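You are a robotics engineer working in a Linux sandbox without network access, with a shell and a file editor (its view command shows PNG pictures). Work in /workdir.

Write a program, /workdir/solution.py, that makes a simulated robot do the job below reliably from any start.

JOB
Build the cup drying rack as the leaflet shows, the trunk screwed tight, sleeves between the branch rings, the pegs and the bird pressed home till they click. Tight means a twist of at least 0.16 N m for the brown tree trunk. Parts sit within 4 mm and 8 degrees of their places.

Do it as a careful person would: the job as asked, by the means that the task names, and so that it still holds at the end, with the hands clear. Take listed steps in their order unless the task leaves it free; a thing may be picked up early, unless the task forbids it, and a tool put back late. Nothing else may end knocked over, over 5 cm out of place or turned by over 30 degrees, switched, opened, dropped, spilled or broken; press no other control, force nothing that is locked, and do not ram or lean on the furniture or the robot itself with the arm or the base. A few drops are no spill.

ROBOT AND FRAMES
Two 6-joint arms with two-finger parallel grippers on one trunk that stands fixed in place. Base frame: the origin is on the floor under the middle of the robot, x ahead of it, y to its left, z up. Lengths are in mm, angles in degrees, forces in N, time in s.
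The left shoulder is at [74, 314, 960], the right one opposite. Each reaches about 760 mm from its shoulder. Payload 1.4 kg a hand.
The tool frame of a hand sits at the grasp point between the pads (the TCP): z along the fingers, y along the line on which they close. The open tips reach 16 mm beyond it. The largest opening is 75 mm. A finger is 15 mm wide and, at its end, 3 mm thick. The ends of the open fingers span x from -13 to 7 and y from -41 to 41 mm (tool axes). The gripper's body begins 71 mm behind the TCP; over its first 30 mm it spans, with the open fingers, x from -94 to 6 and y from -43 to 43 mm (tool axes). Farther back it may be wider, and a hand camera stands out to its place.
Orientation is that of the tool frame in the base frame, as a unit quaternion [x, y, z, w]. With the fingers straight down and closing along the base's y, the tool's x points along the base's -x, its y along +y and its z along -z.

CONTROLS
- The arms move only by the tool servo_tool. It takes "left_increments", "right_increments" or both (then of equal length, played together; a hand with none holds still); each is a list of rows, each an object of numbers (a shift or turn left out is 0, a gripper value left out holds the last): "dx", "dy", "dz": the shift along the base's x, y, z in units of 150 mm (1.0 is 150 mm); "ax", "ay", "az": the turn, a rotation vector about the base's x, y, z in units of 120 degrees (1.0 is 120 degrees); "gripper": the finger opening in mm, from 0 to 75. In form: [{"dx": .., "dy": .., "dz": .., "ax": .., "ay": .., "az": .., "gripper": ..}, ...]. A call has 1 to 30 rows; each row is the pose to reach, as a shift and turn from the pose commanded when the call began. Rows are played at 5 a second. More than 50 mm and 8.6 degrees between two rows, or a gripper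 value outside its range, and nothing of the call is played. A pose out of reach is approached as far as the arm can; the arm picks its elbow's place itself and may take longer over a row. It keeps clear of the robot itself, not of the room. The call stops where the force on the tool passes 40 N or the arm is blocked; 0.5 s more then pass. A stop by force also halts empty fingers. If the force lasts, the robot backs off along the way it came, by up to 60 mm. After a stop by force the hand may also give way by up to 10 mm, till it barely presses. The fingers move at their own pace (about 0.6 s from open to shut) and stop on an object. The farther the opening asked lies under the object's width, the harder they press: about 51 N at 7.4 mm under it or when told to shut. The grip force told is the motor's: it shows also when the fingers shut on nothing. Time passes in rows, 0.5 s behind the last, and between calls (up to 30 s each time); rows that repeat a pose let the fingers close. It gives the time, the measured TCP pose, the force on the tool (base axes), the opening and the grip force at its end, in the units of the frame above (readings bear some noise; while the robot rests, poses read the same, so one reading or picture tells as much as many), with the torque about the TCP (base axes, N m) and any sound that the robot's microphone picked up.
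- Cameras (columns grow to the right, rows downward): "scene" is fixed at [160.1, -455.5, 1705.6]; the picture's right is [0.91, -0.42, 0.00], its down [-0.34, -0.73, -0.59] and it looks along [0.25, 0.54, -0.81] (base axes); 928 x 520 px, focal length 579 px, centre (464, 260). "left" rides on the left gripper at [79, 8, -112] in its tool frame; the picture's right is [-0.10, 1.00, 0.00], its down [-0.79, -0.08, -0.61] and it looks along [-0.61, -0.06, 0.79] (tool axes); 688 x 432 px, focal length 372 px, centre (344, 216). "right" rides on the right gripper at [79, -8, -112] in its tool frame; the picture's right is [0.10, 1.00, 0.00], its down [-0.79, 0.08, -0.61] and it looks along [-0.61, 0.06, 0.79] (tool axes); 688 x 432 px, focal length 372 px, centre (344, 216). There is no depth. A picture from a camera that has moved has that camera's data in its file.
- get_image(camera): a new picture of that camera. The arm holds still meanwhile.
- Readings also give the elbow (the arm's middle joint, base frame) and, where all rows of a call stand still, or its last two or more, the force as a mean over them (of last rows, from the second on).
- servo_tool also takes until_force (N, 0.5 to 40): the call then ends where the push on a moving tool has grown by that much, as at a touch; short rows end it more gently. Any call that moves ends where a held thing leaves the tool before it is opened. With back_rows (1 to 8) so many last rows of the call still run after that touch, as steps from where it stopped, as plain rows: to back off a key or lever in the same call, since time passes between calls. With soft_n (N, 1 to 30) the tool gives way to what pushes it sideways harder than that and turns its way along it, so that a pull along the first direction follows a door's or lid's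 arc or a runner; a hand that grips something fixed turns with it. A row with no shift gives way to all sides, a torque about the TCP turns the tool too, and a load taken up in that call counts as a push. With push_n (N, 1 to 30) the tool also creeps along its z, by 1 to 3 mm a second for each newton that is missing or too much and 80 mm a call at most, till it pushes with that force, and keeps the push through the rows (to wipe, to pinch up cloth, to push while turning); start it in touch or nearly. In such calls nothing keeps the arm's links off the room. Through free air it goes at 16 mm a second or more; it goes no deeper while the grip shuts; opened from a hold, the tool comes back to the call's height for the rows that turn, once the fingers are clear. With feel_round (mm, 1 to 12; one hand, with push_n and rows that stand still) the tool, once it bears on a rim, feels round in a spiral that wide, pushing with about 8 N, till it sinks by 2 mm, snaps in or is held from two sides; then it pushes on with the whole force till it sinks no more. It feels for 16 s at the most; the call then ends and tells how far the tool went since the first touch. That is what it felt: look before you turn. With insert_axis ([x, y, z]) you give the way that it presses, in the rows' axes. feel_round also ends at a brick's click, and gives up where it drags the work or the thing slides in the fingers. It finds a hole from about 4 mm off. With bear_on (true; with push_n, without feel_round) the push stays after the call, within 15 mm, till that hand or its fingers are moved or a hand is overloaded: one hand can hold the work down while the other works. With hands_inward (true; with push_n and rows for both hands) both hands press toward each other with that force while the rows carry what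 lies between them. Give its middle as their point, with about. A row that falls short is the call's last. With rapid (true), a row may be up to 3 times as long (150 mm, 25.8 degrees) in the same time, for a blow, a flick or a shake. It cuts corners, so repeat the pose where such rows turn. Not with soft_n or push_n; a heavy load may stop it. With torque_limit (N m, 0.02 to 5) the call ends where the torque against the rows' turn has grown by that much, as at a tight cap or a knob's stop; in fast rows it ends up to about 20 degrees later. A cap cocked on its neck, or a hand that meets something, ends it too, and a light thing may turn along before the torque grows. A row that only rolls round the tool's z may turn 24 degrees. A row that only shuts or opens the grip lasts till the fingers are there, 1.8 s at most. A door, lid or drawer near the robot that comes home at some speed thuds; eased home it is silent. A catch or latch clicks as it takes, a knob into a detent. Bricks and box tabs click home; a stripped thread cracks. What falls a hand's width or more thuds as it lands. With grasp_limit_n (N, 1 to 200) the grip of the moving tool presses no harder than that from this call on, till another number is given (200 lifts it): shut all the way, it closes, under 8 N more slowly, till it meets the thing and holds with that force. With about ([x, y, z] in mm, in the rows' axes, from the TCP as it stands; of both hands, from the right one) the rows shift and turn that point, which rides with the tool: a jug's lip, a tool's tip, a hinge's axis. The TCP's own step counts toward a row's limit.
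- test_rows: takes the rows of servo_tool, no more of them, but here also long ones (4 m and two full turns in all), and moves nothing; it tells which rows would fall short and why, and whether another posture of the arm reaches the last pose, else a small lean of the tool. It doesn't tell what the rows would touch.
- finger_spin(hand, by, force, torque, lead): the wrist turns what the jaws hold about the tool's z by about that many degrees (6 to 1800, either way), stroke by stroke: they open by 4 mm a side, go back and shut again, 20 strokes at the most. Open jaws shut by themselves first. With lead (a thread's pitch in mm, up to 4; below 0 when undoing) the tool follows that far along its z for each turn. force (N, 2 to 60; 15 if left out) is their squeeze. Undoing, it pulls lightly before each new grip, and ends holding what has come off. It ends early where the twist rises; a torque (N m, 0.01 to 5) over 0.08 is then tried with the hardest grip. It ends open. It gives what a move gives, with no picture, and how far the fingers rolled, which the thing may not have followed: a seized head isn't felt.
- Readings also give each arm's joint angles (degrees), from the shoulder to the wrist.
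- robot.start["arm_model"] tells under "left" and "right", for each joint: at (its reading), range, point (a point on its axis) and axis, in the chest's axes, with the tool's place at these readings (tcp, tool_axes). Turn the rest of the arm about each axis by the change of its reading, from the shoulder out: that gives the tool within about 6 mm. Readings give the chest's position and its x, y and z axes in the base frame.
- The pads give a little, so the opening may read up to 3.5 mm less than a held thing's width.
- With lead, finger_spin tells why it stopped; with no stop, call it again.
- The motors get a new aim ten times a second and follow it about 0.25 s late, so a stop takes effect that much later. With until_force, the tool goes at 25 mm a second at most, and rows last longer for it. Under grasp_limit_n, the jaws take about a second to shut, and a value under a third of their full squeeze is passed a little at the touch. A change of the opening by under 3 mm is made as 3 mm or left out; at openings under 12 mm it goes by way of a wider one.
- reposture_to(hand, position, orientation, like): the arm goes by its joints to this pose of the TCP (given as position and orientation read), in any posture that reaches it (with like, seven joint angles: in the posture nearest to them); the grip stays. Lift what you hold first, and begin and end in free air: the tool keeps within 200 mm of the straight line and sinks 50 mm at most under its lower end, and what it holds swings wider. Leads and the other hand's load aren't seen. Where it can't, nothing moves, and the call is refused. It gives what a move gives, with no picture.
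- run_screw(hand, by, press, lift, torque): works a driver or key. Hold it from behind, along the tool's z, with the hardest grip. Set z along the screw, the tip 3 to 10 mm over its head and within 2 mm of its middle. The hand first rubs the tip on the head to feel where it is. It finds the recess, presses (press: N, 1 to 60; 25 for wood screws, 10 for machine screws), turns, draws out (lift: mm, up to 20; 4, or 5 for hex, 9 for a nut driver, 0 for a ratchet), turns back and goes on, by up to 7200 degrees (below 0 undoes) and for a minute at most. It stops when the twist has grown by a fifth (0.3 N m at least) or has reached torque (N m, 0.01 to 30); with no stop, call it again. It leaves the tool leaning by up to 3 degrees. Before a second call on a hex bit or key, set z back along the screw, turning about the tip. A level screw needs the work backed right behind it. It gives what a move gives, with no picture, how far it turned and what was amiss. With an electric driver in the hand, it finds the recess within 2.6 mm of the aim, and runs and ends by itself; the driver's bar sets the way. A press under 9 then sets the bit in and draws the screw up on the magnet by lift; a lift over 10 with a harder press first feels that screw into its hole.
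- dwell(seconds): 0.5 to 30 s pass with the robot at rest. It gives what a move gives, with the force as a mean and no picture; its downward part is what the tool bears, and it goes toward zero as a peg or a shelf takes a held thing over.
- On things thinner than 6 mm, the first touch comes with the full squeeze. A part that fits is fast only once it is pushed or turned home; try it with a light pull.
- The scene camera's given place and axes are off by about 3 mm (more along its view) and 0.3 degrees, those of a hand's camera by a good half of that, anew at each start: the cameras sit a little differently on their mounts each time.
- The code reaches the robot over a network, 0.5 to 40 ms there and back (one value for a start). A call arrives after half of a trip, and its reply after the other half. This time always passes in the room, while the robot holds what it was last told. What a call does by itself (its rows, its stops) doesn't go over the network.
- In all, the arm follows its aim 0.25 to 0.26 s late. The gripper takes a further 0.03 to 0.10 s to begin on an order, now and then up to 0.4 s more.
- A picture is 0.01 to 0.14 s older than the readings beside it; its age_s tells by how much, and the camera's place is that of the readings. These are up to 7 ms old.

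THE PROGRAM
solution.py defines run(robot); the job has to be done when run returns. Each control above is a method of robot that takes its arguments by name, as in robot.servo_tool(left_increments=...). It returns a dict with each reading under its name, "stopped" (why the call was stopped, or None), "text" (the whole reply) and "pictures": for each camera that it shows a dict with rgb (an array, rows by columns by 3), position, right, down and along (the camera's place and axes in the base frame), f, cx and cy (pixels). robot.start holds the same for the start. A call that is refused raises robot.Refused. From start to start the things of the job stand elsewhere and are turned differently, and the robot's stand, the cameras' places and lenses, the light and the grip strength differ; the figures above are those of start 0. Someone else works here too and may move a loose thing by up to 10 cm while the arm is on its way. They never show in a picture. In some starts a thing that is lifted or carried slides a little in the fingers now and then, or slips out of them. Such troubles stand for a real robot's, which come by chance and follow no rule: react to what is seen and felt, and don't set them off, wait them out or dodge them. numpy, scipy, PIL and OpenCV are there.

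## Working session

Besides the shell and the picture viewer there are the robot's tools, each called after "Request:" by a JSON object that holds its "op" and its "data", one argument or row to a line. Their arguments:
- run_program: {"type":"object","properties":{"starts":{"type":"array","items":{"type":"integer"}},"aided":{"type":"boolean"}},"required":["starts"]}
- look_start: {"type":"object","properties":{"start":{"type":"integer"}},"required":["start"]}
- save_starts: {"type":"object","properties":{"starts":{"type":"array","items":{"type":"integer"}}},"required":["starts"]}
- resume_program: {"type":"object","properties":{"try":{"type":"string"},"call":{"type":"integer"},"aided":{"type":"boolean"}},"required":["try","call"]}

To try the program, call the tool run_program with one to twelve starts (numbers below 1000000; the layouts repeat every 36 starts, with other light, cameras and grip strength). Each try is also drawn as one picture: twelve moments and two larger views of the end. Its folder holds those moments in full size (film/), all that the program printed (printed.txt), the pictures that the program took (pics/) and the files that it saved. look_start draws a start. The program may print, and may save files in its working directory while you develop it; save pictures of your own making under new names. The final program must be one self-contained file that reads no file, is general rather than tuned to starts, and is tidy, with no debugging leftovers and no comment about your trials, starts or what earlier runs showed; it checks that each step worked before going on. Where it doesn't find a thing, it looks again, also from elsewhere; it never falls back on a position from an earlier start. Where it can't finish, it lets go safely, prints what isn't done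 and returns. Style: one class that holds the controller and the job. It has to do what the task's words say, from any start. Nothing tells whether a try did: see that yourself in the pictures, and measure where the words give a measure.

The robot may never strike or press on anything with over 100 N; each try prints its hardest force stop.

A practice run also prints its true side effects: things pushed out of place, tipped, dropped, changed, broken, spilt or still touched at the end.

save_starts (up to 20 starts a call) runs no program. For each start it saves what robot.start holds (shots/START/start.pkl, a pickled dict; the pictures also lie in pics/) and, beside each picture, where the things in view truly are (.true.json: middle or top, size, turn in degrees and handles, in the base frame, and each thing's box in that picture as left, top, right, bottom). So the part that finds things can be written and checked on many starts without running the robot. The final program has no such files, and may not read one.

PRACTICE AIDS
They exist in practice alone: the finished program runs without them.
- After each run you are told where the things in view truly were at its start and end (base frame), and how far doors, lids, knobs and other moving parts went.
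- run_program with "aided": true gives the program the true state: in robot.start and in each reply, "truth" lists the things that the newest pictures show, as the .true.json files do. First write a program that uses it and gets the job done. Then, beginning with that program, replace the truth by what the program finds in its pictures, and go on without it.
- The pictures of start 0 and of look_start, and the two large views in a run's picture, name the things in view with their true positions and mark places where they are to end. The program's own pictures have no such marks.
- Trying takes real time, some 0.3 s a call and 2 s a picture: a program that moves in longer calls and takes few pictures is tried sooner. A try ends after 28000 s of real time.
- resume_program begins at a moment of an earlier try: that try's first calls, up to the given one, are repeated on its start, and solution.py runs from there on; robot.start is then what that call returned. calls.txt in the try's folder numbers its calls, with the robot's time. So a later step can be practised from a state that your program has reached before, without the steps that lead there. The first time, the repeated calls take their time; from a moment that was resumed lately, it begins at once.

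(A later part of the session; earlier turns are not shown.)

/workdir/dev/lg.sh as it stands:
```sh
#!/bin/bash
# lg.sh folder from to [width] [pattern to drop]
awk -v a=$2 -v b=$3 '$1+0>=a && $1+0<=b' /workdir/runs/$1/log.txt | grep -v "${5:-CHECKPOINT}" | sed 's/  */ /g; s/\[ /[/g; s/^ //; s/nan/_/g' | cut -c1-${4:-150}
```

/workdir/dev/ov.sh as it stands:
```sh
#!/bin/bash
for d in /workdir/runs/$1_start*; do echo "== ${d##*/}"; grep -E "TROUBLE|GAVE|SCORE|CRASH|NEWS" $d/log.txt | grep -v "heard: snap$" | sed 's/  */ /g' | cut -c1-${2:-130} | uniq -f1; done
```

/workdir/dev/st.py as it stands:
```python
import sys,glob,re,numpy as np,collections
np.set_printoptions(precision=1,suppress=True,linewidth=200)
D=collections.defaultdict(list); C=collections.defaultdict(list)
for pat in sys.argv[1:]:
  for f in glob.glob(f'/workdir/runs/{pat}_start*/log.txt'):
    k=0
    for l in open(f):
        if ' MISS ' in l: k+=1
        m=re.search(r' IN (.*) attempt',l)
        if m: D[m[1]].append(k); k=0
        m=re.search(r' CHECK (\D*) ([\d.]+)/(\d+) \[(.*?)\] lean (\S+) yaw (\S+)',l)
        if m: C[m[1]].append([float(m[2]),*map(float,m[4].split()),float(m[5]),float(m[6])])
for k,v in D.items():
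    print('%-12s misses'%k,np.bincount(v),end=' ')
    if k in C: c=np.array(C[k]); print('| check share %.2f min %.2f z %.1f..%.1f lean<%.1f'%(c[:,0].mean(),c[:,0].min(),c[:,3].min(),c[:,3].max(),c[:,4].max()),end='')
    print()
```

Request:
{"op": "run_program", "data": {
  "starts": [39,47,57,52,70,72,73,76,77,78,84,85],
  "aided": true
}}

```text
start 39: the program ran to its end; ended at 1452 s after 879 calls; force stops 0; side effects: none; picture: runs/046_start39/film.png
truly, at the start (base frame, mm): green rack base middle [520.0, 72.0, 763.0], turned -149.0 degrees; white plate hoop middle [456.0, 410.0, 784.0], turned -90.0 degrees; white plate hoop middle [456.0, 370.0, 784.0], turned -90.0 degrees; white plate hoop middle [456.0, 330.0, 784.0], turned -90.0 degrees; white plate hoop middle [456.0, 290.0, 784.0], turned -90.0 degrees; blue spoon holder middle [407.0, -132.0, 775.0], turned 89.0 degrees; large green branch ring middle [602.0, -152.0, 762.0], turned 89.0 degrees; brown trunk sleeve middle [452.0, -239.0, 759.0], turned 89.0 degrees; medium orange branch ring middle [500.0, -145.0, 762.0], turned 89.0 degrees; brown trunk sleeve middle [460.0, -312.0, 759.0], turned -88.0 degrees; small pink branch ring middle [521.0, -265.0, 762.0], turned 89.0 degrees; short yellow peg middle [576.0, 425.0, 780.0], turned 90.0 degrees; short yellow peg middle [576.0, 375.0, 780.0], turned 90.0 degrees; short yellow peg middle [576.0, 325.0, 780.0], turned 90.0 degrees; short yellow peg middle [576.0, 275.0, 780.0], turned 90.0 degrees; tall teal peg middle [626.0, 425.0, 803.0], turned 90.0 degrees
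truly, at the end (base frame, mm): green rack base middle [420.0, 83.0, 763.0], turned 53.0 degrees; white plate hoop middle [353.0, -7.0, 788.0], turned -127.0 degrees; white plate hoop middle [370.0, 15.0, 788.0], turned -127.0 degrees; white plate hoop middle [386.0, 37.0, 788.0], turned -127.0 degrees; white plate hoop middle [402.0, 59.0, 788.0], turned -127.0 degrees; blue spoon holder middle [466.0, 66.0, 779.0], turned 109.0 degrees; large green branch ring middle [400.0, 117.0, 858.0], turned 143.0 degrees; brown trunk sleeve middle [400.0, 117.0, 869.0], turned 128.0 degrees; medium orange branch ring middle [400.0, 116.0, 892.0], turned 143.0 degrees; brown trunk sleeve middle [400.0, 116.0, 903.0], turned -127.0 degrees; small pink branch ring middle [400.0, 116.0, 926.0], turned 144.0 degrees; short yellow peg middle [446.0, 152.0, 784.0], turned 28.0 degrees; short yellow peg middle [478.0, 128.0, 784.0], turned 58.0 degrees; short yellow peg middle [510.0, 104.0, 784.0], turned 64.0 degrees; tall teal peg middle [439.0, 209.0, 807.0], turned 60.0 degrees; tall teal peg middle [471.0, 185.0, 807.0], turned 62.0 degrees
['the bird was put in, but not seen to sit right']
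seated 20 calls 879 real 1688

start 47: the program ran to its end; ended at 1453 s after 888 calls; force stops 0; side effects: none; picture: runs/046_start47/film.png
truly, at the start (base frame, mm): green rack base middle [490.0, 31.0, 763.0], turned -83.0 degrees; white plate hoop middle [456.0, 360.0, 784.0], turned -90.0 degrees; white plate hoop middle [456.0, 320.0, 784.0], turned -90.0 degrees; white plate hoop middle [456.0, 280.0, 784.0], turned -90.0 degrees; white plate hoop middle [456.0, 240.0, 784.0], turned -90.0 degrees; blue spoon holder middle [432.0, -187.0, 775.0], turned 88.0 degrees; large green branch ring middle [626.0, -207.0, 762.0], turned 88.0 degrees; brown trunk sleeve middle [492.0, -305.0, 759.0], turned 165.0 degrees; medium orange branch ring middle [525.0, -199.0, 762.0], turned 88.0 degrees; brown trunk sleeve middle [475.0, -348.0, 759.0], turned 88.0 degrees; small pink branch ring middle [548.0, -305.0, 762.0], turned -99.0 degrees; short yellow peg middle [576.0, 375.0, 780.0], turned 90.0 degrees; short yellow peg middle [576.0, 325.0, 780.0], turned 90.0 degrees; short yellow peg middle [576.0, 275.0, 780.0], turned 90.0 degrees; short yellow peg middle [576.0, 225.0, 780.0], turned 90.0 degrees; tall teal peg middle [626.0, 375.0, 803.0], turned 90.0 degrees
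truly, at the end (base frame, mm): green rack base middle [427.0, 24.0, 763.0], turned 39.0 degrees; white plate hoop middle [382.0, -13.0, 788.0], turned -141.0 degrees; white plate hoop middle [403.0, 5.0, 788.0], turned -141.0 degrees; white plate hoop middle [340.0, -47.0, 788.0], turned -141.0 degrees; white plate hoop middle [361.0, -30.0, 788.0], turned -141.0 degrees; blue spoon holder middle [467.0, -4.0, 779.0], turned 104.0 degrees; large green branch ring middle [415.0, 61.0, 858.0], turned 129.0 degrees; brown trunk sleeve middle [415.0, 61.0, 903.0], turned -149.0 degrees; medium orange branch ring middle [415.0, 61.0, 892.0], turned 129.0 degrees; brown trunk sleeve middle [415.0, 61.0, 869.0], turned 140.0 degrees; small pink branch ring middle [415.0, 61.0, 926.0], turned -50.0 degrees; short yellow peg middle [468.0, 84.0, 784.0], turned 13.0 degrees; short yellow peg middle [493.0, 53.0, 784.0], turned 47.0 degrees; short yellow peg middle [519.0, 22.0, 784.0], turned 51.0 degrees; tall teal peg middle [475.0, 142.0, 807.0], turned 39.0 degrees; tall teal peg middle [526.0, 80.0, 807.0], turned 61.0 degrees
[]
seated 20 calls 888 real 1715

start 57: the program ran to its end; ended at 1722 s after 1067 calls; force stops 0; side effects: none; picture: runs/046_start57/film.png
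truly, at the start (base frame, mm): green rack base middle [520.0, 39.0, 763.0], turned 11.0 degrees; white plate hoop middle [456.0, 410.0, 784.0], turned -90.0 degrees; white plate hoop middle [456.0, 370.0, 784.0], turned -90.0 degrees; white plate hoop middle [456.0, 330.0, 784.0], turned -90.0 degrees; white plate hoop middle [456.0, 290.0, 784.0], turned -90.0 degrees; blue spoon holder middle [399.0, -154.0, 775.0], turned 94.0 degrees; large green branch ring middle [609.0, -143.0, 762.0], turned -111.0 degrees; brown trunk sleeve middle [452.0, -256.0, 759.0], turned 94.0 degrees; medium orange branch ring middle [492.0, -158.0, 762.0], turned 94.0 degrees; brown trunk sleeve middle [456.0, -311.0, 759.0], turned 94.0 degrees; small pink branch ring middle [524.0, -277.0, 762.0], turned 94.0 degrees; short yellow peg middle [576.0, 425.0, 780.0], turned 90.0 degrees; short yellow peg middle [576.0, 375.0, 780.0], turned 90.0 degrees; short yellow peg middle [576.0, 325.0, 780.0], turned 90.0 degrees; short yellow peg middle [576.0, 275.0, 780.0], turned 90.0 degrees; tall teal peg middle [626.0, 425.0, 803.0], turned 90.0 degrees
truly, at the end (base frame, mm): green rack base middle [439.0, 69.0, 763.0], turned 49.0 degrees; white plate hoop middle [365.0, -15.0, 788.0], turned -131.0 degrees; white plate hoop middle [383.0, 5.0, 788.0], turned -131.0 degrees; white plate hoop middle [401.0, 26.0, 788.0], turned -131.0 degrees; white plate hoop middle [418.0, 46.0, 788.0], turned -132.0 degrees; blue spoon holder middle [483.0, 47.0, 779.0], turned 107.0 degrees; large green branch ring middle [421.0, 104.0, 858.0], turned -131.0 degrees; brown trunk sleeve middle [420.0, 104.0, 869.0], turned 138.0 degrees; medium orange branch ring middle [420.0, 104.0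, 892.0], turned 138.0 degrees; brown trunk sleeve middle [420.0, 104.0, 903.0], turned -151.0 degrees; small pink branch ring middle [420.0, 104.0, 926.0], turned 139.0 degrees; short yellow peg middle [530.0, 82.0, 784.0], turned 47.0 degrees; short yellow peg middle [500.0, 109.0, 784.0], turned 58.0 degrees; tall teal peg middle [498.0, 167.0, 807.0], turned 58.0 degrees; tall teal peg middle [558.0, 114.0, 807.0], turned 64.0 degrees; tall teal peg middle [528.0, 140.0, 807.0], turned 69.0 degrees
[]
seated 20 calls 1067 real 2125

start 52: the program ran to its end; ended at 1350 s after 781 calls; force stops 0; side effects: none; picture: runs/046_start52/film.png
truly, at the start (base frame, mm): green rack base middle [416.0, -79.0, 763.0], turned -146.0 degrees; white plate hoop middle [351.0, 257.0, 784.0], turned -90.0 degrees; white plate hoop middle [350.0, 217.0, 784.0], turned -90.0 degrees; white plate hoop middle [350.0, 177.0, 784.0], turned -90.0 degrees; white plate hoop middle [350.0, 137.0, 784.0], turned -90.0 degrees; blue spoon holder middle [319.0, -299.0, 775.0], turned 90.0 degrees; large green branch ring middle [528.0, -326.0, 762.0], turned 171.0 degrees; brown trunk sleeve middle [366.0, -405.0, 759.0], turned 90.0 degrees; medium orange branch ring middle [412.0, -310.0, 762.0], turned 90.0 degrees; brown trunk sleeve middle [366.0, -460.0, 759.0], turned 90.0 degrees; small pink branch ring middle [436.0, -430.0, 762.0], turned 90.0 degrees; short yellow peg middle [471.0, 272.0, 780.0], turned 90.0 degrees; short yellow peg middle [470.0, 222.0, 780.0], turned 90.0 degrees; short yellow peg middle [470.0, 172.0, 780.0], turned 90.0 degrees; short yellow peg middle [470.0, 122.0, 780.0], turned 90.0 degrees; tall teal peg middle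 [521.0, 272.0, 803.0], turned 90.0 degrees
truly, at the end (base frame, mm): green rack base middle [345.0, -71.0, 763.0], turned 33.0 degrees; white plate hoop middle [319.0, -89.0, 788.0], turned -147.0 degrees; white plate hoop middle [297.0, -104.0, 788.0], turned -147.0 degrees; white plate hoop middle [274.0, -119.0, 788.0], turned -147.0 degrees; white plate hoop middle [251.0, -133.0, 788.0], turned -146.0 degrees; blue spoon holder middle [383.0, -105.0, 779.0], turned 121.0 degrees; large green branch ring middle [337.0, -33.0, 858.0], turned -146.0 degrees; medium orange branch ring middle [337.0, -33.0, 892.0], turned 123.0 degrees; small pink branch ring middle [337.0, -34.0, 926.0], turned 123.0 degrees; short yellow peg middle [392.0, -16.0, 784.0], turned 21.0 degrees; short yellow peg middle [436.0, -83.0, 784.0], turned 55.0 degrees; short yellow peg middle [414.0, -50.0, 784.0], turned 62.0 degrees; tall teal peg middle [471.0, -60.0, 807.0], turned 52.0 degrees; tall teal peg middle [449.0, -27.0, 807.0], turned 58.0 degrees; tall teal peg middle [427.0, 7.0, 807.0], turned 61.0 degrees; tall teal peg middle [405.0, 40.0, 807.0], turned 75.0 degrees
[]
seated 20 calls 781 real 1650

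start 70: the program ran to its end; ended at 1271 s after 746 calls; force stops 0; side effects: none; picture: runs/046_start70/film.png
truly, at the start (base frame, mm): green rack base middle [355.0, -25.0, 763.0], turned -88.0 degrees; white plate hoop middle [297.0, 318.0, 784.0], turned -93.0 degrees; white plate hoop middle [295.0, 278.0, 784.0], turned -93.0 degrees; white plate hoop middle [293.0, 238.0, 784.0], turned -93.0 degrees; white plate hoop middle [291.0, 199.0, 784.0], turned -93.0 degrees; blue spoon holder middle [271.0, -250.0, 775.0], turned 93.0 degrees; large green branch ring middle [466.0, -256.0, 762.0], turned 93.0 degrees; brown trunk sleeve middle [323.0, -353.0, 759.0], turned 93.0 degrees; medium orange branch ring middle [364.0, -256.0, 762.0], turned 93.0 degrees; brown trunk sleeve middle [326.0, -408.0, 759.0], turned 93.0 degrees; small pink branch ring middle [411.0, -354.0, 762.0], turned 6.0 degrees; short yellow peg middle [417.0, 328.0, 780.0], turned 87.0 degrees; short yellow peg middle [415.0, 278.0, 780.0], turned 87.0 degrees; short yellow peg middle [412.0, 228.0, 780.0], turned 87.0 degrees; short yellow peg middle [410.0, 178.0, 780.0], turned 87.0 degrees; tall teal peg middle [467.0, 325.0, 803.0], turned 87.0 degrees
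truly, at the end (base frame, mm): green rack base middle [350.0, -26.0, 763.0], turned 31.0 degrees; white plate hoop middle [324.0, -41.0, 788.0], turned -149.0 degrees; white plate hoop middle [255.0, -83.0, 788.0], turned -149.0 degrees; white plate hoop middle [278.0, -70.0, 788.0], turned -149.0 degrees; white plate hoop middle [299.0, -57.0, 789.0], turned -149.0 degrees; blue spoon holder middle [387.0, -60.0, 779.0], turned 97.0 degrees; large green branch ring middle [344.0, 13.0, 858.0], turned 121.0 degrees; brown trunk sleeve middle [344.0, 12.0, 869.0], turned 156.0 degrees; medium orange branch ring middle [344.0, 12.0, 892.0], turned 121.0 degrees; brown trunk sleeve middle [344.0, 12.0, 903.0], turned -163.0 degrees; small pink branch ring middle [344.0, 12.0, 926.0], turned 30.0 degrees; short yellow peg middle [441.0, -41.0, 784.0], turned 35.0 degrees; short yellow peg middle [421.0, -7.0, 784.0], turned 47.0 degrees; tall teal peg middle [477.0, -19.0, 807.0], turned 59.0 degrees; brown tree trunk middle [344.0, 12.0, 852.0], turned 142.0 degrees; red bird middle [347.0, 14.0, 946.0], turned 32.0 degrees
[]
seated 20 calls 746 real 1516

start 72: the program ran to its end; ended at 1464 s after 905 calls; force stops 0; side effects: none; picture: runs/046_start72/film.png
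truly, at the start (base frame, mm): green rack base middle [470.0, 69.0, 763.0], turned 145.0 degrees; white plate hoop middle [399.0, 407.0, 784.0], turned -91.0 degrees; white plate hoop middle [399.0, 367.0, 784.0], turned -91.0 degrees; white plate hoop middle [398.0, 327.0, 784.0], turned -91.0 degrees; white plate hoop middle [398.0, 287.0, 784.0], turned -91.0 degrees; blue spoon holder middle [379.0, -145.0, 775.0], turned 91.0 degrees; large green branch ring middle [574.0, -155.0, 762.0], turned 91.0 degrees; brown trunk sleeve middle [428.0, -249.0, 759.0], turned 91.0 degrees; medium orange branch ring middle [472.0, -153.0, 762.0], turned 91.0 degrees; brown trunk sleeve middle [429.0, -304.0, 759.0], turned 91.0 degrees; small pink branch ring middle [499.0, -272.0, 762.0], turned 91.0 degrees; short yellow peg middle [519.0, 421.0, 780.0], turned 89.0 degrees; short yellow peg middle [519.0, 371.0, 780.0], turned 89.0 degrees; short yellow peg middle [518.0, 321.0, 780.0], turned 89.0 degrees; short yellow peg middle [518.0, 271.0, 780.0], turned 89.0 degrees; tall teal peg middle [569.0, 420.0, 803.0], turned 89.0 degrees
truly, at the end (base frame, mm): green rack base middle [374.0, 71.0, 763.0], turned 51.0 degrees; white plate hoop middle [305.0, -17.0, 788.0], turned -128.0 degrees; white plate hoop middle [321.0, 4.0, 788.0], turned -129.0 degrees; white plate hoop middle [338.0, 25.0, 788.0], turned -128.0 degrees; white plate hoop middle [355.0, 46.0, 788.0], turned -129.0 degrees; blue spoon holder middle [420.0, 51.0, 779.0], turned 108.0 degrees; large green branch ring middle [355.0, 104.0, 858.0], turned 141.0 degrees; brown trunk sleeve middle [355.0, 104.0, 869.0], turned 133.0 degrees; medium orange branch ring middle [355.0, 103.0, 892.0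], turned 142.0 degrees; brown trunk sleeve middle [355.0, 104.0, 903.0], turned 144.0 degrees; small pink branch ring middle [355.0, 105.0, 926.0], turned 142.0 degrees; short yellow peg middle [433.0, 113.0, 784.0], turned 52.0 degrees; short yellow peg middle [371.0, 163.0, 784.0], turned 63.0 degrees; short yellow peg middle [465.0, 88.0, 784.0], turned 53.0 degrees; tall teal peg middle [460.0, 146.0, 807.0], turned 57.0 degrees; tall teal peg middle [491.0, 121.0, 807.0], turned 55.0 degrees
[]
seated 20 calls 905 real 1672

start 73: the program ran to its end; ended at 1466 s after 844 calls; force stops 0; side effects: none; picture: runs/046_start73/film.png
truly, at the start (base frame, mm): green rack base middle [507.0, -27.0, 763.0], turned -96.0 degrees; white plate hoop middle [406.0, 327.0, 784.0], turned -94.0 degrees; white plate hoop middle [404.0, 287.0, 784.0], turned -94.0 degrees; white plate hoop middle [401.0, 247.0, 784.0], turned -94.0 degrees; white plate hoop middle [398.0, 207.0, 784.0], turned -94.0 degrees; blue spoon holder middle [352.0, -236.0, 775.0], turned 88.0 degrees; large green branch ring middle [546.0, -259.0, 762.0], turned 88.0 degrees; brown trunk sleeve middle [395.0, -343.0, 759.0], turned 88.0 degrees; medium orange branch ring middle [444.0, -250.0, 762.0], turned 88.0 degrees; brown trunk sleeve middle [392.0, -398.0, 759.0], turned 88.0 degrees; small pink branch ring middle [463.0, -371.0, 762.0], turned 88.0 degrees; short yellow peg middle [527.0, 333.0, 780.0], turned 86.0 degrees; short yellow peg middle [524.0, 283.0, 780.0], turned 86.0 degrees; short yellow peg middle [520.0, 233.0, 780.0], turned 86.0 degrees; short yellow peg middle [516.0, 183.0, 780.0], turned 86.0 degrees; tall teal peg middle [577.0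, 329.0, 803.0], turned 86.0 degrees
truly, at the end (base frame, mm): green rack base middle [316.0, -10.0, 762.0], turned 34.0 degrees; white plate hoop middle [244.0, -59.0, 786.0], turned -146.0 degrees; white plate hoop middle [287.0, -29.0, 787.0], turned -146.0 degrees; white plate hoop middle [269.0, -41.0, 786.0], turned -146.0 degrees; white plate hoop middle [220.0, -75.0, 785.0], turned -146.0 degrees; blue spoon holder middle [354.0, -43.0, 779.0], turned 119.0 degrees; large green branch ring middle [304.0, 28.0, 857.0], turned 123.0 degrees; brown trunk sleeve middle [304.0, 28.0, 868.0], turned 148.0 degrees; medium orange branch ring middle [303.0, 28.0, 890.0], turned 124.0 degrees; brown trunk sleeve middle [303.0, 27.0, 902.0], turned 148.0 degrees; small pink branch ring middle [303.0, 28.0, 924.0], turned 124.0 degrees; short yellow peg middle [362.0, 46.0, 785.0], turned 8.0 degrees; short yellow peg middle [407.0, -20.0, 786.0], turned 46.0 degrees; short yellow peg middle [384.0, 13.0, 785.0], turned 52.0 degrees; tall teal peg middle [418.0, 36.0, 808.0], turned 46.0 degrees; tall teal peg middle [441.0, 3.0, 809.0], turned 51.0 degrees
[]
seated 20 calls 844 real 1666

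start 76: the program ran to its end; ended at 1287 s after 774 calls; force stops 0; side effects: none; picture: runs/046_start76/film.png
truly, at the start (base frame, mm): green rack base middle [360.0, 2.0, 763.0], turned -2.0 degrees; white plate hoop middle [310.0, 336.0, 784.0], turned -98.0 degrees; white plate hoop middle [304.0, 296.0, 784.0], turned -98.0 degrees; white plate hoop middle [298.0, 257.0, 784.0], turned -98.0 degrees; white plate hoop middle [292.0, 217.0, 784.0], turned -98.0 degrees; blue spoon holder middle [278.0, -214.0, 775.0], turned 80.0 degrees; large green branch ring middle [469.0, -283.0, 762.0], turned 178.0 degrees; brown trunk sleeve middle [306.0, -326.0, 759.0], turned 80.0 degrees; medium orange branch ring middle [368.0, -241.0, 762.0], turned 80.0 degrees; brown trunk sleeve middle [296.0, -380.0, 759.0], turned 80.0 degrees; small pink branch ring middle [370.0, -363.0, 762.0], turned 80.0 degrees; short yellow peg middle [431.0, 333.0, 780.0], turned 82.0 degrees; short yellow peg middle [423.0, 284.0, 780.0], turned 82.0 degrees; short yellow peg middle [416.0, 234.0, 780.0], turned 82.0 degrees; short yellow peg middle [408.0, 185.0, 780.0], turned 82.0 degrees; tall teal peg middle [480.0, 326.0, 803.0], turned 82.0 degrees
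truly, at the end (base frame, mm): green rack base middle [369.0, -16.0, 763.0], turned 42.0 degrees; white plate hoop middle [285.0, -91.0, 788.0], turned -138.0 degrees; white plate hoop middle [305.0, -73.0, 788.0], turned -138.0 degrees; white plate hoop middle [346.0, -37.0, 788.0], turned -138.0 degrees; white plate hoop middle [326.0, -55.0, 788.0], turned -138.0 degrees; blue spoon holder middle [410.0, -42.0, 779.0], turned 96.0 degrees; large green branch ring middle [355.0, 20.0, 858.0], turned -138.0 degrees; brown trunk sleeve middle [356.0, 20.0, 869.0], turned 147.0 degrees; medium orange branch ring middle [355.0, 20.0, 892.0], turned 131.0 degrees; brown trunk sleeve middle [355.0, 20.0, 903.0], turned -172.0 degrees; small pink branch ring middle [355.0, 20.0, 926.0], turned 132.0 degrees; short yellow peg middle [434.0, 16.0, 784.0], turned 41.0 degrees; short yellow peg middle [461.0, -14.0, 784.0], turned 54.0 degrees; tall teal peg middle [465.0, 44.0, 807.0], turned 43.0 degrees; tall teal peg middle [412.0, 104.0, 807.0], turned 47.0 degrees; tall teal peg middle [492.0, 15.0, 807.0], turned 59.0 degrees
[]
seated 20 calls 774 real 1472

start 77: the program ran to its end; ended at 1268 s after 755 calls; force stops 0; side effects: none; picture: runs/046_start77/film.png
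truly, at the start (base frame, mm): green rack base middle [364.0, 64.0, 763.0], turned -160.0 degrees; white plate hoop middle [288.0, 400.0, 784.0], turned -89.0 degrees; white plate hoop middle [288.0, 360.0, 784.0], turned -89.0 degrees; white plate hoop middle [289.0, 320.0, 784.0], turned -89.0 degrees; white plate hoop middle [290.0, 280.0, 784.0], turned -89.0 degrees; blue spoon holder middle [281.0, -131.0, 775.0], turned 88.0 degrees; large green branch ring middle [475.0, -152.0, 762.0], turned 88.0 degrees; brown trunk sleeve middle [324.0, -237.0, 759.0], turned 88.0 degrees; medium orange branch ring middle [373.0, -144.0, 762.0], turned 88.0 degrees; brown trunk sleeve middle [322.0, -292.0, 759.0], turned 88.0 degrees; small pink branch ring middle [393.0, -265.0, 762.0], turned 88.0 degrees; short yellow peg middle [407.0, 417.0, 780.0], turned 91.0 degrees; short yellow peg middle [408.0, 367.0, 780.0], turned 91.0 degrees; short yellow peg middle [409.0, 317.0, 780.0], turned 91.0 degrees; short yellow peg middle [410.0, 267.0, 780.0], turned 91.0 degrees; tall teal peg middle [457.0, 417.0, 803.0], turned 91.0 degrees
truly, at the end (base frame, mm): green rack base middle [400.0, 79.0, 763.0], turned 53.0 degrees; white plate hoop middle [333.0, -10.0, 788.0], turned -127.0 degrees; white plate hoop middle [349.0, 11.0, 788.0], turned -127.0 degrees; white plate hoop middle [382.0, 54.0, 788.0], turned -127.0 degrees; white plate hoop middle [365.0, 33.0, 788.0], turned -127.0 degrees; blue spoon holder middle [446.0, 61.0, 779.0], turned 86.0 degrees; large green branch ring middle [380.0, 113.0, 858.0], turned 143.0 degrees; brown trunk sleeve middle [379.0, 112.0, 869.0], turned 110.0 degrees; medium orange branch ring middle [380.0, 112.0,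 892.0], turned 142.0 degrees; brown trunk sleeve middle [380.0, 112.0, 903.0], turned 95.0 degrees; small pink branch ring middle [380.0, 111.0, 926.0], turned 143.0 degrees; short yellow peg middle [490.0, 99.0, 784.0], turned 44.0 degrees; short yellow peg middle [394.0, 171.0, 784.0], turned 57.0 degrees; short yellow peg middle [458.0, 123.0, 784.0], turned 62.0 degrees; short yellow peg middle [426.0, 147.0, 784.0], turned 39.0 degrees; tall teal peg middle [451.0, 181.0, 807.0], turned 49.0 degrees
[]
seated 20 calls 755 real 1460

start 78: the program ran to its end; ended at 1236 s after 724 calls; force stops 0; side effects: none; picture: runs/046_start78/film.png
truly, at the start (base frame, mm): green rack base middle [418.0, 62.0, 763.0], turned 25.0 degrees; white plate hoop middle [347.0, 398.0, 784.0], turned -89.0 degrees; white plate hoop middle [348.0, 358.0, 784.0], turned -89.0 degrees; white plate hoop middle [348.0, 318.0, 784.0], turned -89.0 degrees; white plate hoop middle [349.0, 278.0, 784.0], turned -89.0 degrees; blue spoon holder middle [305.0, -149.0, 775.0], turned 88.0 degrees; large green branch ring middle [499.0, -170.0, 762.0], turned 88.0 degrees; brown trunk sleeve middle [348.0, -255.0, 759.0], turned 88.0 degrees; medium orange branch ring middle [397.0, -162.0, 762.0], turned 88.0 degrees; brown trunk sleeve middle [361.0, -314.0, 759.0], turned -32.0 degrees; small pink branch ring middle [420.0, -297.0, 762.0], turned -81.0 degrees; short yellow peg middle [467.0, 415.0, 780.0], turned 91.0 degrees; short yellow peg middle [468.0, 365.0, 780.0], turned 91.0 degrees; short yellow peg middle [468.0, 315.0, 780.0], turned 91.0 degrees; short yellow peg middle [469.0, 265.0, 780.0], turned 91.0 degrees; tall teal peg middle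 [517.0, 415.0, 803.0], turned 91.0 degrees
truly, at the end (base frame, mm): green rack base middle [389.0, 59.0, 763.0], turned 48.0 degrees; white plate hoop middle [317.0, -23.0, 788.0], turned -132.0 degrees; white plate hoop middle [333.0, -5.0, 788.0], turned -131.0 degrees; white plate hoop middle [351.0, 15.0, 788.0], turned -132.0 degrees; white plate hoop middle [369.0, 35.0, 788.0], turned -132.0 degrees; blue spoon holder middle [433.0, 37.0, 779.0], turned 100.0 degrees; large green branch ring middle [371.0, 93.0, 858.0], turned 138.0 degrees; brown trunk sleeve middle [372.0, 93.0, 869.0], turned 129.0 degrees; medium orange branch ring middle [372.0, 93.0, 892.0], turned 138.0 degrees; brown trunk sleeve middle [371.0, 93.0, 903.0], turned 25.0 degrees; small pink branch ring middle [371.0, 92.0, 926.0], turned -41.0 degrees; short yellow peg middle [450.0, 98.0, 784.0], turned 48.0 degrees; short yellow peg middle [390.0, 151.0, 784.0], turned 69.0 degrees; short yellow peg middle [480.0, 71.0, 785.0], turned 71.0 degrees; tall teal peg middle [478.0, 129.0, 807.0], turned 53.0 degrees; tall teal peg middle [418.0, 182.0, 807.0], turned 63.0 degrees
[]
seated 20 calls 724 real 1388

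start 84: the program ran to its end; ended at 1374 s after 819 calls; force stops 0; side effects: none; picture: runs/046_start84/film.png
truly, at the start (base frame, mm): green rack base middle [524.0, 59.0, 763.0], turned 28.0 degrees; white plate hoop middle [444.0, 413.0, 784.0], turned -93.0 degrees; white plate hoop middle [442.0, 373.0, 784.0], turned -93.0 degrees; white plate hoop middle [440.0, 333.0, 784.0], turned -93.0 degrees; white plate hoop middle [438.0, 293.0, 784.0], turned -93.0 degrees; blue spoon holder middle [422.0, -156.0, 775.0], turned 93.0 degrees; large green branch ring middle [618.0, -160.0, 762.0], turned 93.0 degrees; brown trunk sleeve middle [475.0, -258.0, 759.0], turned 93.0 degrees; medium orange branch ring middle [516.0, -161.0, 762.0], turned 93.0 degrees; brown trunk sleeve middle [478.0, -313.0, 759.0], turned 93.0 degrees; small pink branch ring middle [546.0, -279.0, 762.0], turned 93.0 degrees; short yellow peg middle [564.0, 422.0, 780.0], turned 87.0 degrees; short yellow peg middle [562.0, 372.0, 780.0], turned 87.0 degrees; short yellow peg middle [559.0, 322.0, 780.0], turned 87.0 degrees; short yellow peg middle [557.0, 272.0, 780.0], turned 87.0 degrees; tall teal peg middle [614.0, 419.0, 803.0], turned 87.0 degrees
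truly, at the end (base frame, mm): green rack base middle [431.0, 65.0, 763.0], turned 47.0 degrees; white plate hoop middle [392.0, 22.0, 788.0], turned -133.0 degrees; white plate hoop middle [409.0, 40.0, 789.0], turned -133.0 degrees; white plate hoop middle [356.0, -18.0, 788.0], turned -132.0 degrees; white plate hoop middle [374.0, 2.0, 788.0], turned -133.0 degrees; blue spoon holder middle [476.0, 42.0, 779.0], turned 113.0 degrees; large green branch ring middle [415.0, 99.0, 858.0], turned 137.0 degrees; brown trunk sleeve middle [414.0, 99.0, 869.0], turned 136.0 degrees; medium orange branch ring middle [414.0, 99.0, 892.0], turned 136.0 degrees; brown trunk sleeve middle [415.0, 99.0, 903.0], turned 142.0 degrees; small pink branch ring middle [414.0, 99.0, 926.0], turned 138.0 degrees; short yellow peg middle [464.0, 130.0, 784.0], turned 16.0 degrees; short yellow peg middle [523.0, 75.0, 784.0], turned 50.0 degrees; short yellow peg middle [435.0, 157.0, 784.0], turned 67.0 degrees; short yellow peg middle [493.0, 103.0, 784.0], turned 61.0 degrees; tall teal peg middle [463.0, 188.0, 807.0], turned 42.0 degrees
[]
seated 20 calls 819 real 1598

start 85: the program ran to its end; ended at 1418 s after 860 calls; force stops 0; side effects: none; picture: runs/046_start85/film.png
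truly, at the start (base frame, mm): green rack base middle [518.0, 23.0, 763.0], turned 167.0 degrees; white plate hoop middle [463.0, 353.0, 784.0], turned -90.0 degrees; white plate hoop middle [463.0, 313.0, 784.0], turned -90.0 degrees; white plate hoop middle [463.0, 273.0, 784.0], turned -90.0 degrees; white plate hoop middle [462.0, 233.0, 784.0], turned -90.0 degrees; blue spoon holder middle [395.0, -190.0, 775.0], turned 90.0 degrees; large green branch ring middle [590.0, -206.0, 762.0], turned 90.0 degrees; brown trunk sleeve middle [430.0, -290.0, 759.0], turned -65.0 degrees; medium orange branch ring middle [488.0, -201.0, 762.0], turned 90.0 degrees; brown trunk sleeve middle [441.0, -350.0, 759.0], turned 90.0 degrees; small pink branch ring middle [511.0, -321.0, 762.0], turned 90.0 degrees; short yellow peg middle [583.0, 368.0, 780.0], turned 90.0 degrees; short yellow peg middle [583.0, 318.0, 780.0], turned 90.0 degrees; short yellow peg middle [582.0, 268.0, 780.0], turned 90.0 degrees; short yellow peg middle [582.0, 218.0, 780.0], turned 90.0 degrees; tall teal peg middle [633.0, 368.0, 803.0], turned 90.0 degrees
truly, at the end (base frame, mm): green rack base middle [417.0, 18.0, 763.0], turned 45.0 degrees; white plate hoop middle [376.0, -23.0, 788.0], turned -135.0 degrees; white plate hoop middle [395.0, -4.0, 788.0], turned -135.0 degrees; white plate hoop middle [338.0, -62.0, 788.0], turned -135.0 degrees; white plate hoop middle [357.0, -43.0, 788.0], turned -135.0 degrees; blue spoon holder middle [460.0, -6.0, 779.0], turned 105.0 degrees; large green branch ring middle [402.0, 53.0, 858.0], turned 135.0 degrees; brown trunk sleeve middle [401.0, 53.0, 869.0], turned -20.0 degrees; medium orange branch ring middle [401.0, 53.0,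 892.0], turned 135.0 degrees; brown trunk sleeve middle [402.0, 53.0, 903.0], turned 140.0 degrees; small pink branch ring middle [401.0, 53.0, 926.0], turned 135.0 degrees; short yellow peg middle [509.0, 25.0, 784.0], turned 48.0 degrees; short yellow peg middle [480.0, 53.0, 784.0], turned 54.0 degrees; short yellow peg middle [452.0, 82.0, 784.0], turned 30.0 degrees; short yellow peg middle [424.0, 110.0, 784.0], turned 76.0 degrees; tall teal peg middle [453.0, 140.0, 807.0], turned 40.0 degrees
[]
seated 20 calls 860 real 1623
```

```bash
cd /workdir; cp dev/core.py dev/core_046.py; dev/ov.sh 046; python3 dev/st.py 046
```

```text
== 046_start39
 879 SCORE 16 ok [] g0 o0 p1
== 046_start47
 888 SCORE 16 ok [] g0 o0 p1
== 046_start52
 643 TROUBLE the orange ring was not where it had been
 781 SCORE 16 ok [] g1 o0 p0
== 046_start57
 723 TROUBLE the green ring was not where it had been
1061 NEWS heard: pop
1067 SCORE 16 ok [] g0 o-1 p0
== 046_start70
 746 SCORE 16 ok [] g0 o0 p-1
== 046_start72
 905 SCORE 16 ok [] g0 o1 p1
== 046_start73
 354 TROUBLE the base was not where it had been
 808 TROUBLE the bird was not where it had been
 844 SCORE 16 BAD ['hoop [-4, 0, -1] y0 t7', 'hoop [-4, 0, -3] y0 t7', 'green [-3, 2, -1] y-1 t1', 'sleeve [-3, 2, -1] y0 t1', 'or
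== 046_start76
 774 SCORE 16 ok [] g0 o-1 p0
== 046_start77
 755 SCORE 16 ok [] g0 o-1 p0
== 046_start78
 724 SCORE 16 BAD ['hoop [3, -1, 0] y0 t6'] g0 o0 p1
== 046_start84
 589 TROUBLE the holder was not where it had been
 819 SCORE 16 ok [] g0 o-1 p1
== 046_start85
 860 SCORE 16 ok [] g0 o0 p0
trunk        misses [12] | check share 0.93 min 0.74 z -0.9..0.7 lean<0.9
yellow peg   misses [42  0  0  6] | check share 0.89 min 0.78 z -2.1..1.1 lean<4.3
teal peg     misses [43  0  1  3  0  0  1] | check share 0.90 min 0.83 z -3.4..1.0 lean<3.9
hoop         misses [43  4  0  1] | check share 0.94 min 0.83 z -0.5..1.5 lean<5.1
holder       misses [12] | check share 0.71 min 0.64 z -0.2..0.7 lean<1.6
green ring   misses [12] | check share 0.89 min 0.84 z -0.7..-0.0 lean<0.8
sleeve       misses [23  1] | check share 0.73 min 0.62 z -1.4..0.4 lean<1.8
orange ring  misses [12] | check share 0.90 min 0.87 z -1.1..-0.5 lean<0.6
pink ring    misses [10  1  1] | check share 0.86 min 0.83 z -0.5..1.1 lean<0.9
bird         misses [11  0  0  0  0  1] | check share 0.91 min 0.85 z -1.6..1.8 lean<1.9
```

```bash
cd /workdir; for d in runs/046_start*; do grep -E -B1 "MISS|  IN " $d/log.txt | grep -v '^--' | sed 's/  */ /g; s/\[ /[/g' | awk -v d=${d##*start} '/ at \[/{match($0,/\[[^]]*\]/); p=substr($0,RSTART,RLENGTH); s=($0~/SLID/)?"S":""} /MISS/{m=1; t=$0; sub(/.*attempt/,"",t); gsub(/, /,",",t); printf "%s:%s %s %s %s%s | ", d,$1,$3,t,p,s; p=""} / IN /{if(m){t=$0; sub(/.*attempt/,"",t);gsub(/, /,",",t); print "IN",t,p,s}; m=0;p=""}'; done | cut -c1-520
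```

```text
39:408 teal  [0.5 0. ] [] [112. 22.3 -0.5] | 39:420 teal  [4 0] [0.7,4.3,12.7,22.8]  | 39:450 teal  [-3 0] [0.4,0.6,0.7,1.0,1.7,2.1,2.5] [113.8 17.7 0.7] | IN  [0.5 0. ] []  
39:790 pink  [0.5 0. ] [] [10.6 35.9 173.3] | 39:809 pink  [4 0] [0.4,1.0,5.1,11.7,16.6]  | IN  [-3 0] [0.3,0.6,0.8,0.6,0.8,0.7,1.0] [15.7 36.2 150.9] 
47:343 teal  [0.5 0. ] [] [110.3 -17.6 -3.9] | 47:357 teal  [4 0] [0.7,5.8,12.8,22.7]  | 47:375 teal  [-3 0] [0.4,0.6,0.6,0.7,1.6,1.8,2.5] [112. -20.8 -4.9] | 47:387 teal  [0.5 0. ] [] [110.6 -18.1 -4.3] | 47:400 teal  [4 1] [0.2,4.5,13.3]  | 47:412 teal  [4 -1] [0.8,3.6,9.6,16.9]  | IN  [-3 1] [1.1,1.3,0.9,1.6,1.7,2.0,3.2]  
47:491 teal  [0.5 0. ] [] [110.8 62. -1.1] | 47:514 teal  [4 0] [1.3,3.8,9.4,18.9]  | 47:531 teal  [-3 0] [1.1,1.8,2.3,3.1,3.5,3.6,4.5] [112.2 57.3 0.2] | IN  [0.5 0. ] []  
52:279 yellow  [0.5 0. ] [] [70.2 61.3 -0.6] | 52:292 yellow  [4 0] [1.1,4.3,9.8,16.7]  | 52:310 yellow  [-3 0] [1.2,1.2,1.7,1.9,2.0,2.2,2.2] [70.6 57.6 0.2] | IN  [0.5 0. ] []  
57:294 yellow  [0.5 0. ] [] [70. 22. -0.1] | 57:310 yellow  [4 0] [0.5,0.8,3.1,7.8,14.9]  | 57:332 yellow  [-3 0] [0.8,0.9,1.2,1.5,2.0,2.4,3.0] [70. 18.1 0.1] | IN  [0.5 0. ] []  
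57:445 teal  [0.5 0. ] [] [110.7 -17.7 -0.5] | 57:466 teal  [4 0] [1.2,1.6,6.7,14.3]  | IN  [-3 0] [0.6,0.7,1.6,1.5,1.5,2.9,6.3]  
57:864 sleeve  [0.5 0. ] [] [9. 35.4 173.7] | IN  [4 0] [1.7,4.4,5.6,6.5,6.9,7.3,7.4] [14.9 36.1 152.3] 
57:944 bird  [0.5 0. ] [] [13.6 36. 163.7] | 57:968 bird  [4 0] [1.8,2.9,4.2,5.6,6.7,7.2,7.3] [14.6 35.8 163.7] | 57:998 bird  [-3 0] [1.9,2.5,2.5,2.7,3.2,7.4,7.7] [13.7 35.7 164.4] | 57:1010 bird  [0.5 0. ] [] [13.8 35.4 163.7] | 57:1042 bird  [4 1] [1.7,2.1,3.0,3.8,6.6,7.8,9.0] [13.8 35.4 163.6] | IN  [4 -1] [2.4,2.8,4.1,5.8,6.8,7.2,7.6]  
70:438 hoop  [0.5 0. ] [] [-31.2 2.4 -1. ] | IN  [4 0] [0.7,1.7,2.1,2.8,3.2,6.4,6.9] [-31.1 0.6 -11.3] 
72:211 yellow  [0.5 0. ] [] [70.1 -58.4 -1. ] | 72:225 yellow  [4 0] [0.8,1.2,5.1,11.3,21.4]  | 72:251 yellow  [-3 0] [0.6,0.8,1.0,1.1,1.3,1.6,1.8] [71.4 -62.8 -0.1] | IN  [0.5 0. ] []  
72:314 yellow  [0.5 0. ] [] [69.8 21.6 -1. ] | 72:326 yellow  [4 0] [0.6,1.1,4.7,11.9,20.5]  | 72:343 yellow  [-3 0] [1.5,2.1,2.6,2.9,3.1,3.1,3.3] [69.6 17.1 -0.1] | IN  [0.5 0. ] []  
72:637 hoop  [0.5 0. ] [] [-110.6 -2.3 1.2] | 72:651 hoop  [4 0] [1.3,2.6,10.6,18.8]  | 72:670 hoop  [-3 0] [0.6,0.8,1.2,2.8,4.7,5.4,8.6] [-109.9 2.1 1. ] | IN  [0.5 0. ] [] [-111.7 1.8 -11.8] 
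73:524 hoop  [0.5 0. ] [] [-56.6 -1.2 1.4] | IN  [4 0] [0.8,2.6,6.3,6.6,6.8,6.9,7.1] [-57.2 2.4 -9.1] 
73:577 hoop  [0.5 0. ] [] [-83.7 -1.6 0.7] | IN  [4 0] [1.1,5.9,7.5,7.4,7.6,7.9,8.0] [-84.8 1.7 -8.1] 
76:275 yellow  [0.5 0. ] [] [69.6 21.5 -0.6] | 76:287 yellow  [4 0] [0.5,1.5,4.2,12.6,21.5]  | 76:306 yellow  [-3 0] [1.7,2.4,2.7,2.9,3.0,3.1,3.3] [69.3 17.3 0.1] | IN  [0.5 0. ] []  
84:527 hoop  [0.5 0. ] [] [-85.8 2.7 0.9] | IN  [4 0] [0.7,1.2,6.1,6.5,6.6,6.8,6.8] [-84.9 1.6 -8.7] 
85:277 yellow  [0.5 0. ] [] [70.2 22.4 -0.7] | 85:289 yellow  [4 0] [0.9,1.2,4.5,8.1,14.5]  | 85:311 yellow  [-3 0] [1.9,2.7,2.9,3.2,3.5,3.9,4.2] [69.1 18.4 -0.1] | IN  [0.5 0. ] []  
85:381 teal  [0.5 0. ] [] [111.5 -57.2 -2.5] | 85:392 teal  [4 0] [0.7,2.6,8.2,14.8]  | 85:408 teal  [-3 0] [0.5,0.7,0.7,1.2,1.0,1.5,1.5] [112.2 -61.8 0.6] | IN  [0.5 0. ] []  
85:800 pink  [0.5 0. ] [] [11.2 35.9 173. ] | IN  [4 0] [1.4,4.5,8.0,8.6,8.9,9.2,9.3] [15.3 36.2 150.6] 
```

```bash
cd /workdir; dev/lg.sh 046_start57 1040 1070 150 "lined"; dev/lg.sh 046_start39 866 880 150 lined; dev/lg.sh 046_start73 345 385 130 "lined\|at \["
```

```text
1040 at [13.8 35.4 163.6] lean 2.0 held 0.88/43 w0.88 by [0. 0. -0. -0. 0. 0.2] sw -0.1 base 0.00/0 tru 0.00/0 gre 0.96/160 sle 0.97/32 ora 0.95/233 s
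1042 MISS bird attempt [4 1] [1.7, 2.1, 3.0, 3.8, 6.6, 7.8, 9.0]
1047 at [11.9 33.6 182.8] lean 0.6 held 1.00/48 by [-0.1 -0.1 0. -0.1 0.1 -0.1] sw -0.1 base 0.00/0 tru 0.00/0 gre 0.98/50 sle 0.00/0 ora 0.98/196 sle
1049 dropped [9.8 34.4 171.1]
1058 at [14.1 35.7 163.6] lean 1.3 held 0.88/42 w0.88 by [0. 0. -0.1 -0. 0. 0. ] sw -0.1 base 0.00/0 tru 0.00/0 gre 0.96/157 sle 1.00/29 ora 0.96/238 
1060 NEWS heard: snap
1060 IN bird attempt [4 -1] [2.4, 2.8, 4.1, 5.8, 6.8, 7.2, 7.6]
1061 NEWS heard: pop
1065 CHECK bird 0.93/114 [0.3 -0.5 1.8] lean 0.6 yaw 0.9 click True base 0.00/0 tru 0.00/0 gre 0.00/0 sle 0.00/0 ora 0.97/90 sle 0.93/13 pin 0.91/181 
1065 CHECKPOINT end t=2121
1067 SCORE 16 ok [] g0 o-1 p0
866 dropped [13.1 35.8 166.3]
868 NEWS heard: snap
868 IN bird attempt [0.5 0. ] []
872 CHECK bird 0.85/100 [-0.2 0.4 0.4] lean 0.4 yaw 5.5 click True base 0.00/0 tru 0.00/0 gre 1.00/19 sle 0.00/0 ora 0.98/168 sle 0.93/38 pin 0.89/172
875 CHECK bird 0.87/54 [-0.2 0.2 -1.6] lean 1.9 yaw 6.8 click True base 1.00/33 tru 0.68/28 gre 0.91/158 sle 1.00/17 ora 0.86/107 sle 0.65/13 pin 0.90
877 CHECK bird 0.88/50 [-0.4 0.5 -0.5] lean 0.5 yaw 6.8 click True base 0.92/34 tru 0.55/23 gre 0.93/137 sle 1.00/16 ora 0.93/116 sle 0.60/12 pin 0.98
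877 CHECKPOINT end t=1683
879 SCORE 16 ok [] g0 o0 p1
349 grip 10.5 off [-6.9 0.3 -7.1 -0. -1.3 0. ] moved [-0.1 0.1 0. ]
352 lifted held 0.93/108 by [-0.2 -0.1 0. -0. 0.2 -0. ] sw -0.5
352 enter margin 15.6 [-40. 46. 67. 44. -2. -1.]
354 TROUBLE the base was not where it had been
354 CHECKPOINT trouble t=703
359 search base 1.00 298 [326.31 -27.1 763.59 -0.18 -1.4 31.22]
359 gap 22.381910417683855
359 base off [42.69 -6.9 0. ] 10.522854039187479
359 enter margin 14.4 [-39. 48. 64. 47. -1. -0.]
373 dropped [111.8 -58.4 -1.5]
377 NEWS heard: snap
377 IN teal peg attempt [0.5 0. ] []
382 CHECK teal peg 0.86/128 [-0.8 0.9 -3.2] lean 3.3 yaw 0.2 click True base 1.00/38 by [0.3 -0.2 1. -0.1 -0.1 0.2]
382 CHECKPOINT step 6 t=743
382 plan teal peg [599. 300. 749.] worth 18.4 margin 13.6
382 take teal peg [599. 300. 749.] tilt 25 z 78 [0. 53. 63. 39. 0. 0.]
385 seen 0.96/147 [6. 3. 0.6 0.8 0.1 -0. ]
```

```bash
cd /workdir; grep -h "CHECK bird" runs/046*/log.txt | sed 's/  */ /g' | cut -c1-70 | tr '\n' ';'; echo; dev/lg.sh 046_start57 905 945 140 "lined"; dev/lg.sh 046_start39 845 866 140; grep -h -c "heard: pop" runs/0[34]*/log.txt | tr '\n' ' '; grep -h -B3 "pop" runs/0[34]*/log.txt | cut -c1-110 | head -30
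```

```text
 872 CHECK bird 0.85/100 [-0.2 0.4 0.4] lean 0.4 yaw 5.5 click True ba; 875 CHECK bird 0.87/54 [-0.2 0.2 -1.6] lean 1.9 yaw 6.8 click True ba; 877 CHECK bird 0.88/50 [-0.4 0.5 -0.5] lean 0.5 yaw 6.8 click True ba; 886 CHECK bird 0.93/102 [-0. 0.5 0.5] lean 0.9 yaw 0.4 click True bas; 779 CHECK bird 0.94/93 [-0.2 0.2 0.7] lean 0.5 yaw -0.2 click True ba;1065 CHECK bird 0.93/114 [ 0.3 -0.5 1.8] lean 0.6 yaw 0.9 click True b; 744 CHECK bird 0.94/110 [-0.2 0.4 0.7] lean 1.2 yaw 0.3 click True ba; 903 CHECK bird 0.90/106 [-0.2 0.1 0.1] lean 0.4 yaw 0.2 click True ba; 842 CHECK bird 0.95/96 [ 0. -0.5 0.9] lean 0.3 yaw -0.1 click True ba; 772 CHECK bird 0.89/108 [-0.1 0.2 1.2] lean 0.9 yaw 0.1 click True ba; 753 CHECK bird 0.89/106 [0.2 0.3 0.2] lean 1.3 yaw -0.9 click True ba; 722 CHECK bird 0.91/104 [-0.2 0.3 1.2] lean 0.9 yaw 1.8 click True ba; 817 CHECK bird 0.92/117 [ 0.2 -0.1 0.6] lean 1.2 yaw 1.1 click True b; 858 CHECK bird 0.91/106 [0.1 0.3 0.9] lean 1.0 yaw 0.4 click True bas;
907 dropped [14.3 36.1 164.1]
910 at [15.3 36.2 148. ] lean 3.3 held 0.75/90 w0.75 by [0.2 -0.4 -0.1 -0.1 -0.3 -0.3] sw -0.2 base 1.00/28 tru 1.00/29 gre 0.95/236 sle 0.9
910 IN pink ring attempt [0.5 0. ] []
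912 lowered to [15.1 36.2 149.2] want 150.0 [5.3, 6.0, 1.9]
916 CHECK pink ring 0.89/282 [0.7 0.1 -0.5] lean 0.9 yaw 0.1 click False base 0.00/0 tru 0.00/0 gre 0.95/92 sle 0.00/0 ora 0.96/54 sle 0.91/
916 CHECKPOINT step 19 t=1730
916 plan bird [392. -258. 749.] worth 12.2 margin 2.4
916 take bird [392. -258. 749.] tilt 35 z 18 [18. 33. 117. 34. 35. 96.]
919 seen 0.93/118 [6.7 -1.7 0.4 0.1 -0. -0.6]
924 grip 21.4 off [0.9 -1. 1.8 0.2 -0.1 -0.1] moved [-0.1 0.2 0.1]
927 lifted held 0.64/27 w1.00 SLID by [1.5 0.5 2. -0.1 0.5 6.8] sw -0.0
927 enter margin 0.0 [45. 40. 60. 49. -21. -31.]
930 at [11. 26.7 194.6] lean 0.9 held 1.00/50 by [0.1 0.2 -0. -0.1 0.1 0.5] sw -0.1 base 0.00/0 tru 0.00/0 gre 0.00/0 sle 0.00/0 ora 0.94/16
934 at [12.5 38. 185.2] lean 1.4 held 0.98/49 by [-0.1 -0.1 0. -0. -0. 0. ] sw -0.1 base 0.00/0 tru 0.00/0 gre 0.97/31 sle 0.00/0 ora 0.95/1
939 dropped [13. 37.2 166.8]
942 at [13.6 36. 163.7] lean 2.7 held 0.96/47 by [-0.3 -0.2 0. -0.1 0. 0.3] sw -0.1 base 0.00/0 tru 0.00/0 gre 0.95/184 sle 0.97/30 ora 0.97
944 MISS bird attempt [0.5 0. ] []
846 at [16.2 28.3 198.9] lean 1.2 held 0.98/47 by [0.5 0.4 -0. 0.3 0.1 0.6] sw -0.2 base 0.00/0 tru 0.00/0 gre 0.00/0 sle 0.00/0 ora 0.97/15
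850 at [11.7 38.8 180.7] lean 3.4 held 0.91/43 by [-0.4 0. -0. 0.8 1.2 -3.9] sw -0.5 base 0.00/0 tru 0.00/0 gre 0.92/36 sle 0.00/0 ora 0.97/
860 lined up in 10 [0.6 0.1 -0.1] from 3.9 [[_, _, -0.1], [1.0, -0.7, _], [0.7, -0.7, _], [1.0, -0.1, _], [1.0, -0.5, _], [0.3, 0.2, _], [0.
861 at [13.7 36.9 185.5] lean 1.9 held 0.87/41 by [-0.2 0.2 -0.1 0.5 0.6 -0. ] sw -0.6 base 0.00/0 tru 0.00/0 gre 1.00/22 sle 0.00/0 ora 0.9
865 lined up in 4 [-0.4 0.1 -0.2] from 1.4 [[_, -0.1, _], [0.1, _, _], [-0.3, 0.2, _], [0.2, -0.2, _]]
866 dropped [13.1 35.8 166.3]
0 0 0 0 0 0 0 0 0 0 0 0 0 0 0 0 0 0 0 0 0 0 0 0 0 0 0 0 0 0 0 0 0 0 0 0 0 0 0 0 0 0 0 0 0 0 0 0 0 0 0 0 0 0 0 0 0 0 0 0 0 0 0 0 0 0 0 1 0 0 0 0 0 0 0 0 1058     at [ 14.1  35.7 163.6] lean 1.3 held 0.88/42 w0.88 by [ 0.   0.  -0.1 -0.   0.   0. ] sw -0.1 base 0.
1060 NEWS heard: snap
1060   IN bird attempt [ 4 -1] [2.4, 2.8, 4.1, 5.8, 6.8, 7.2, 7.6]
1061 NEWS heard: pop
```

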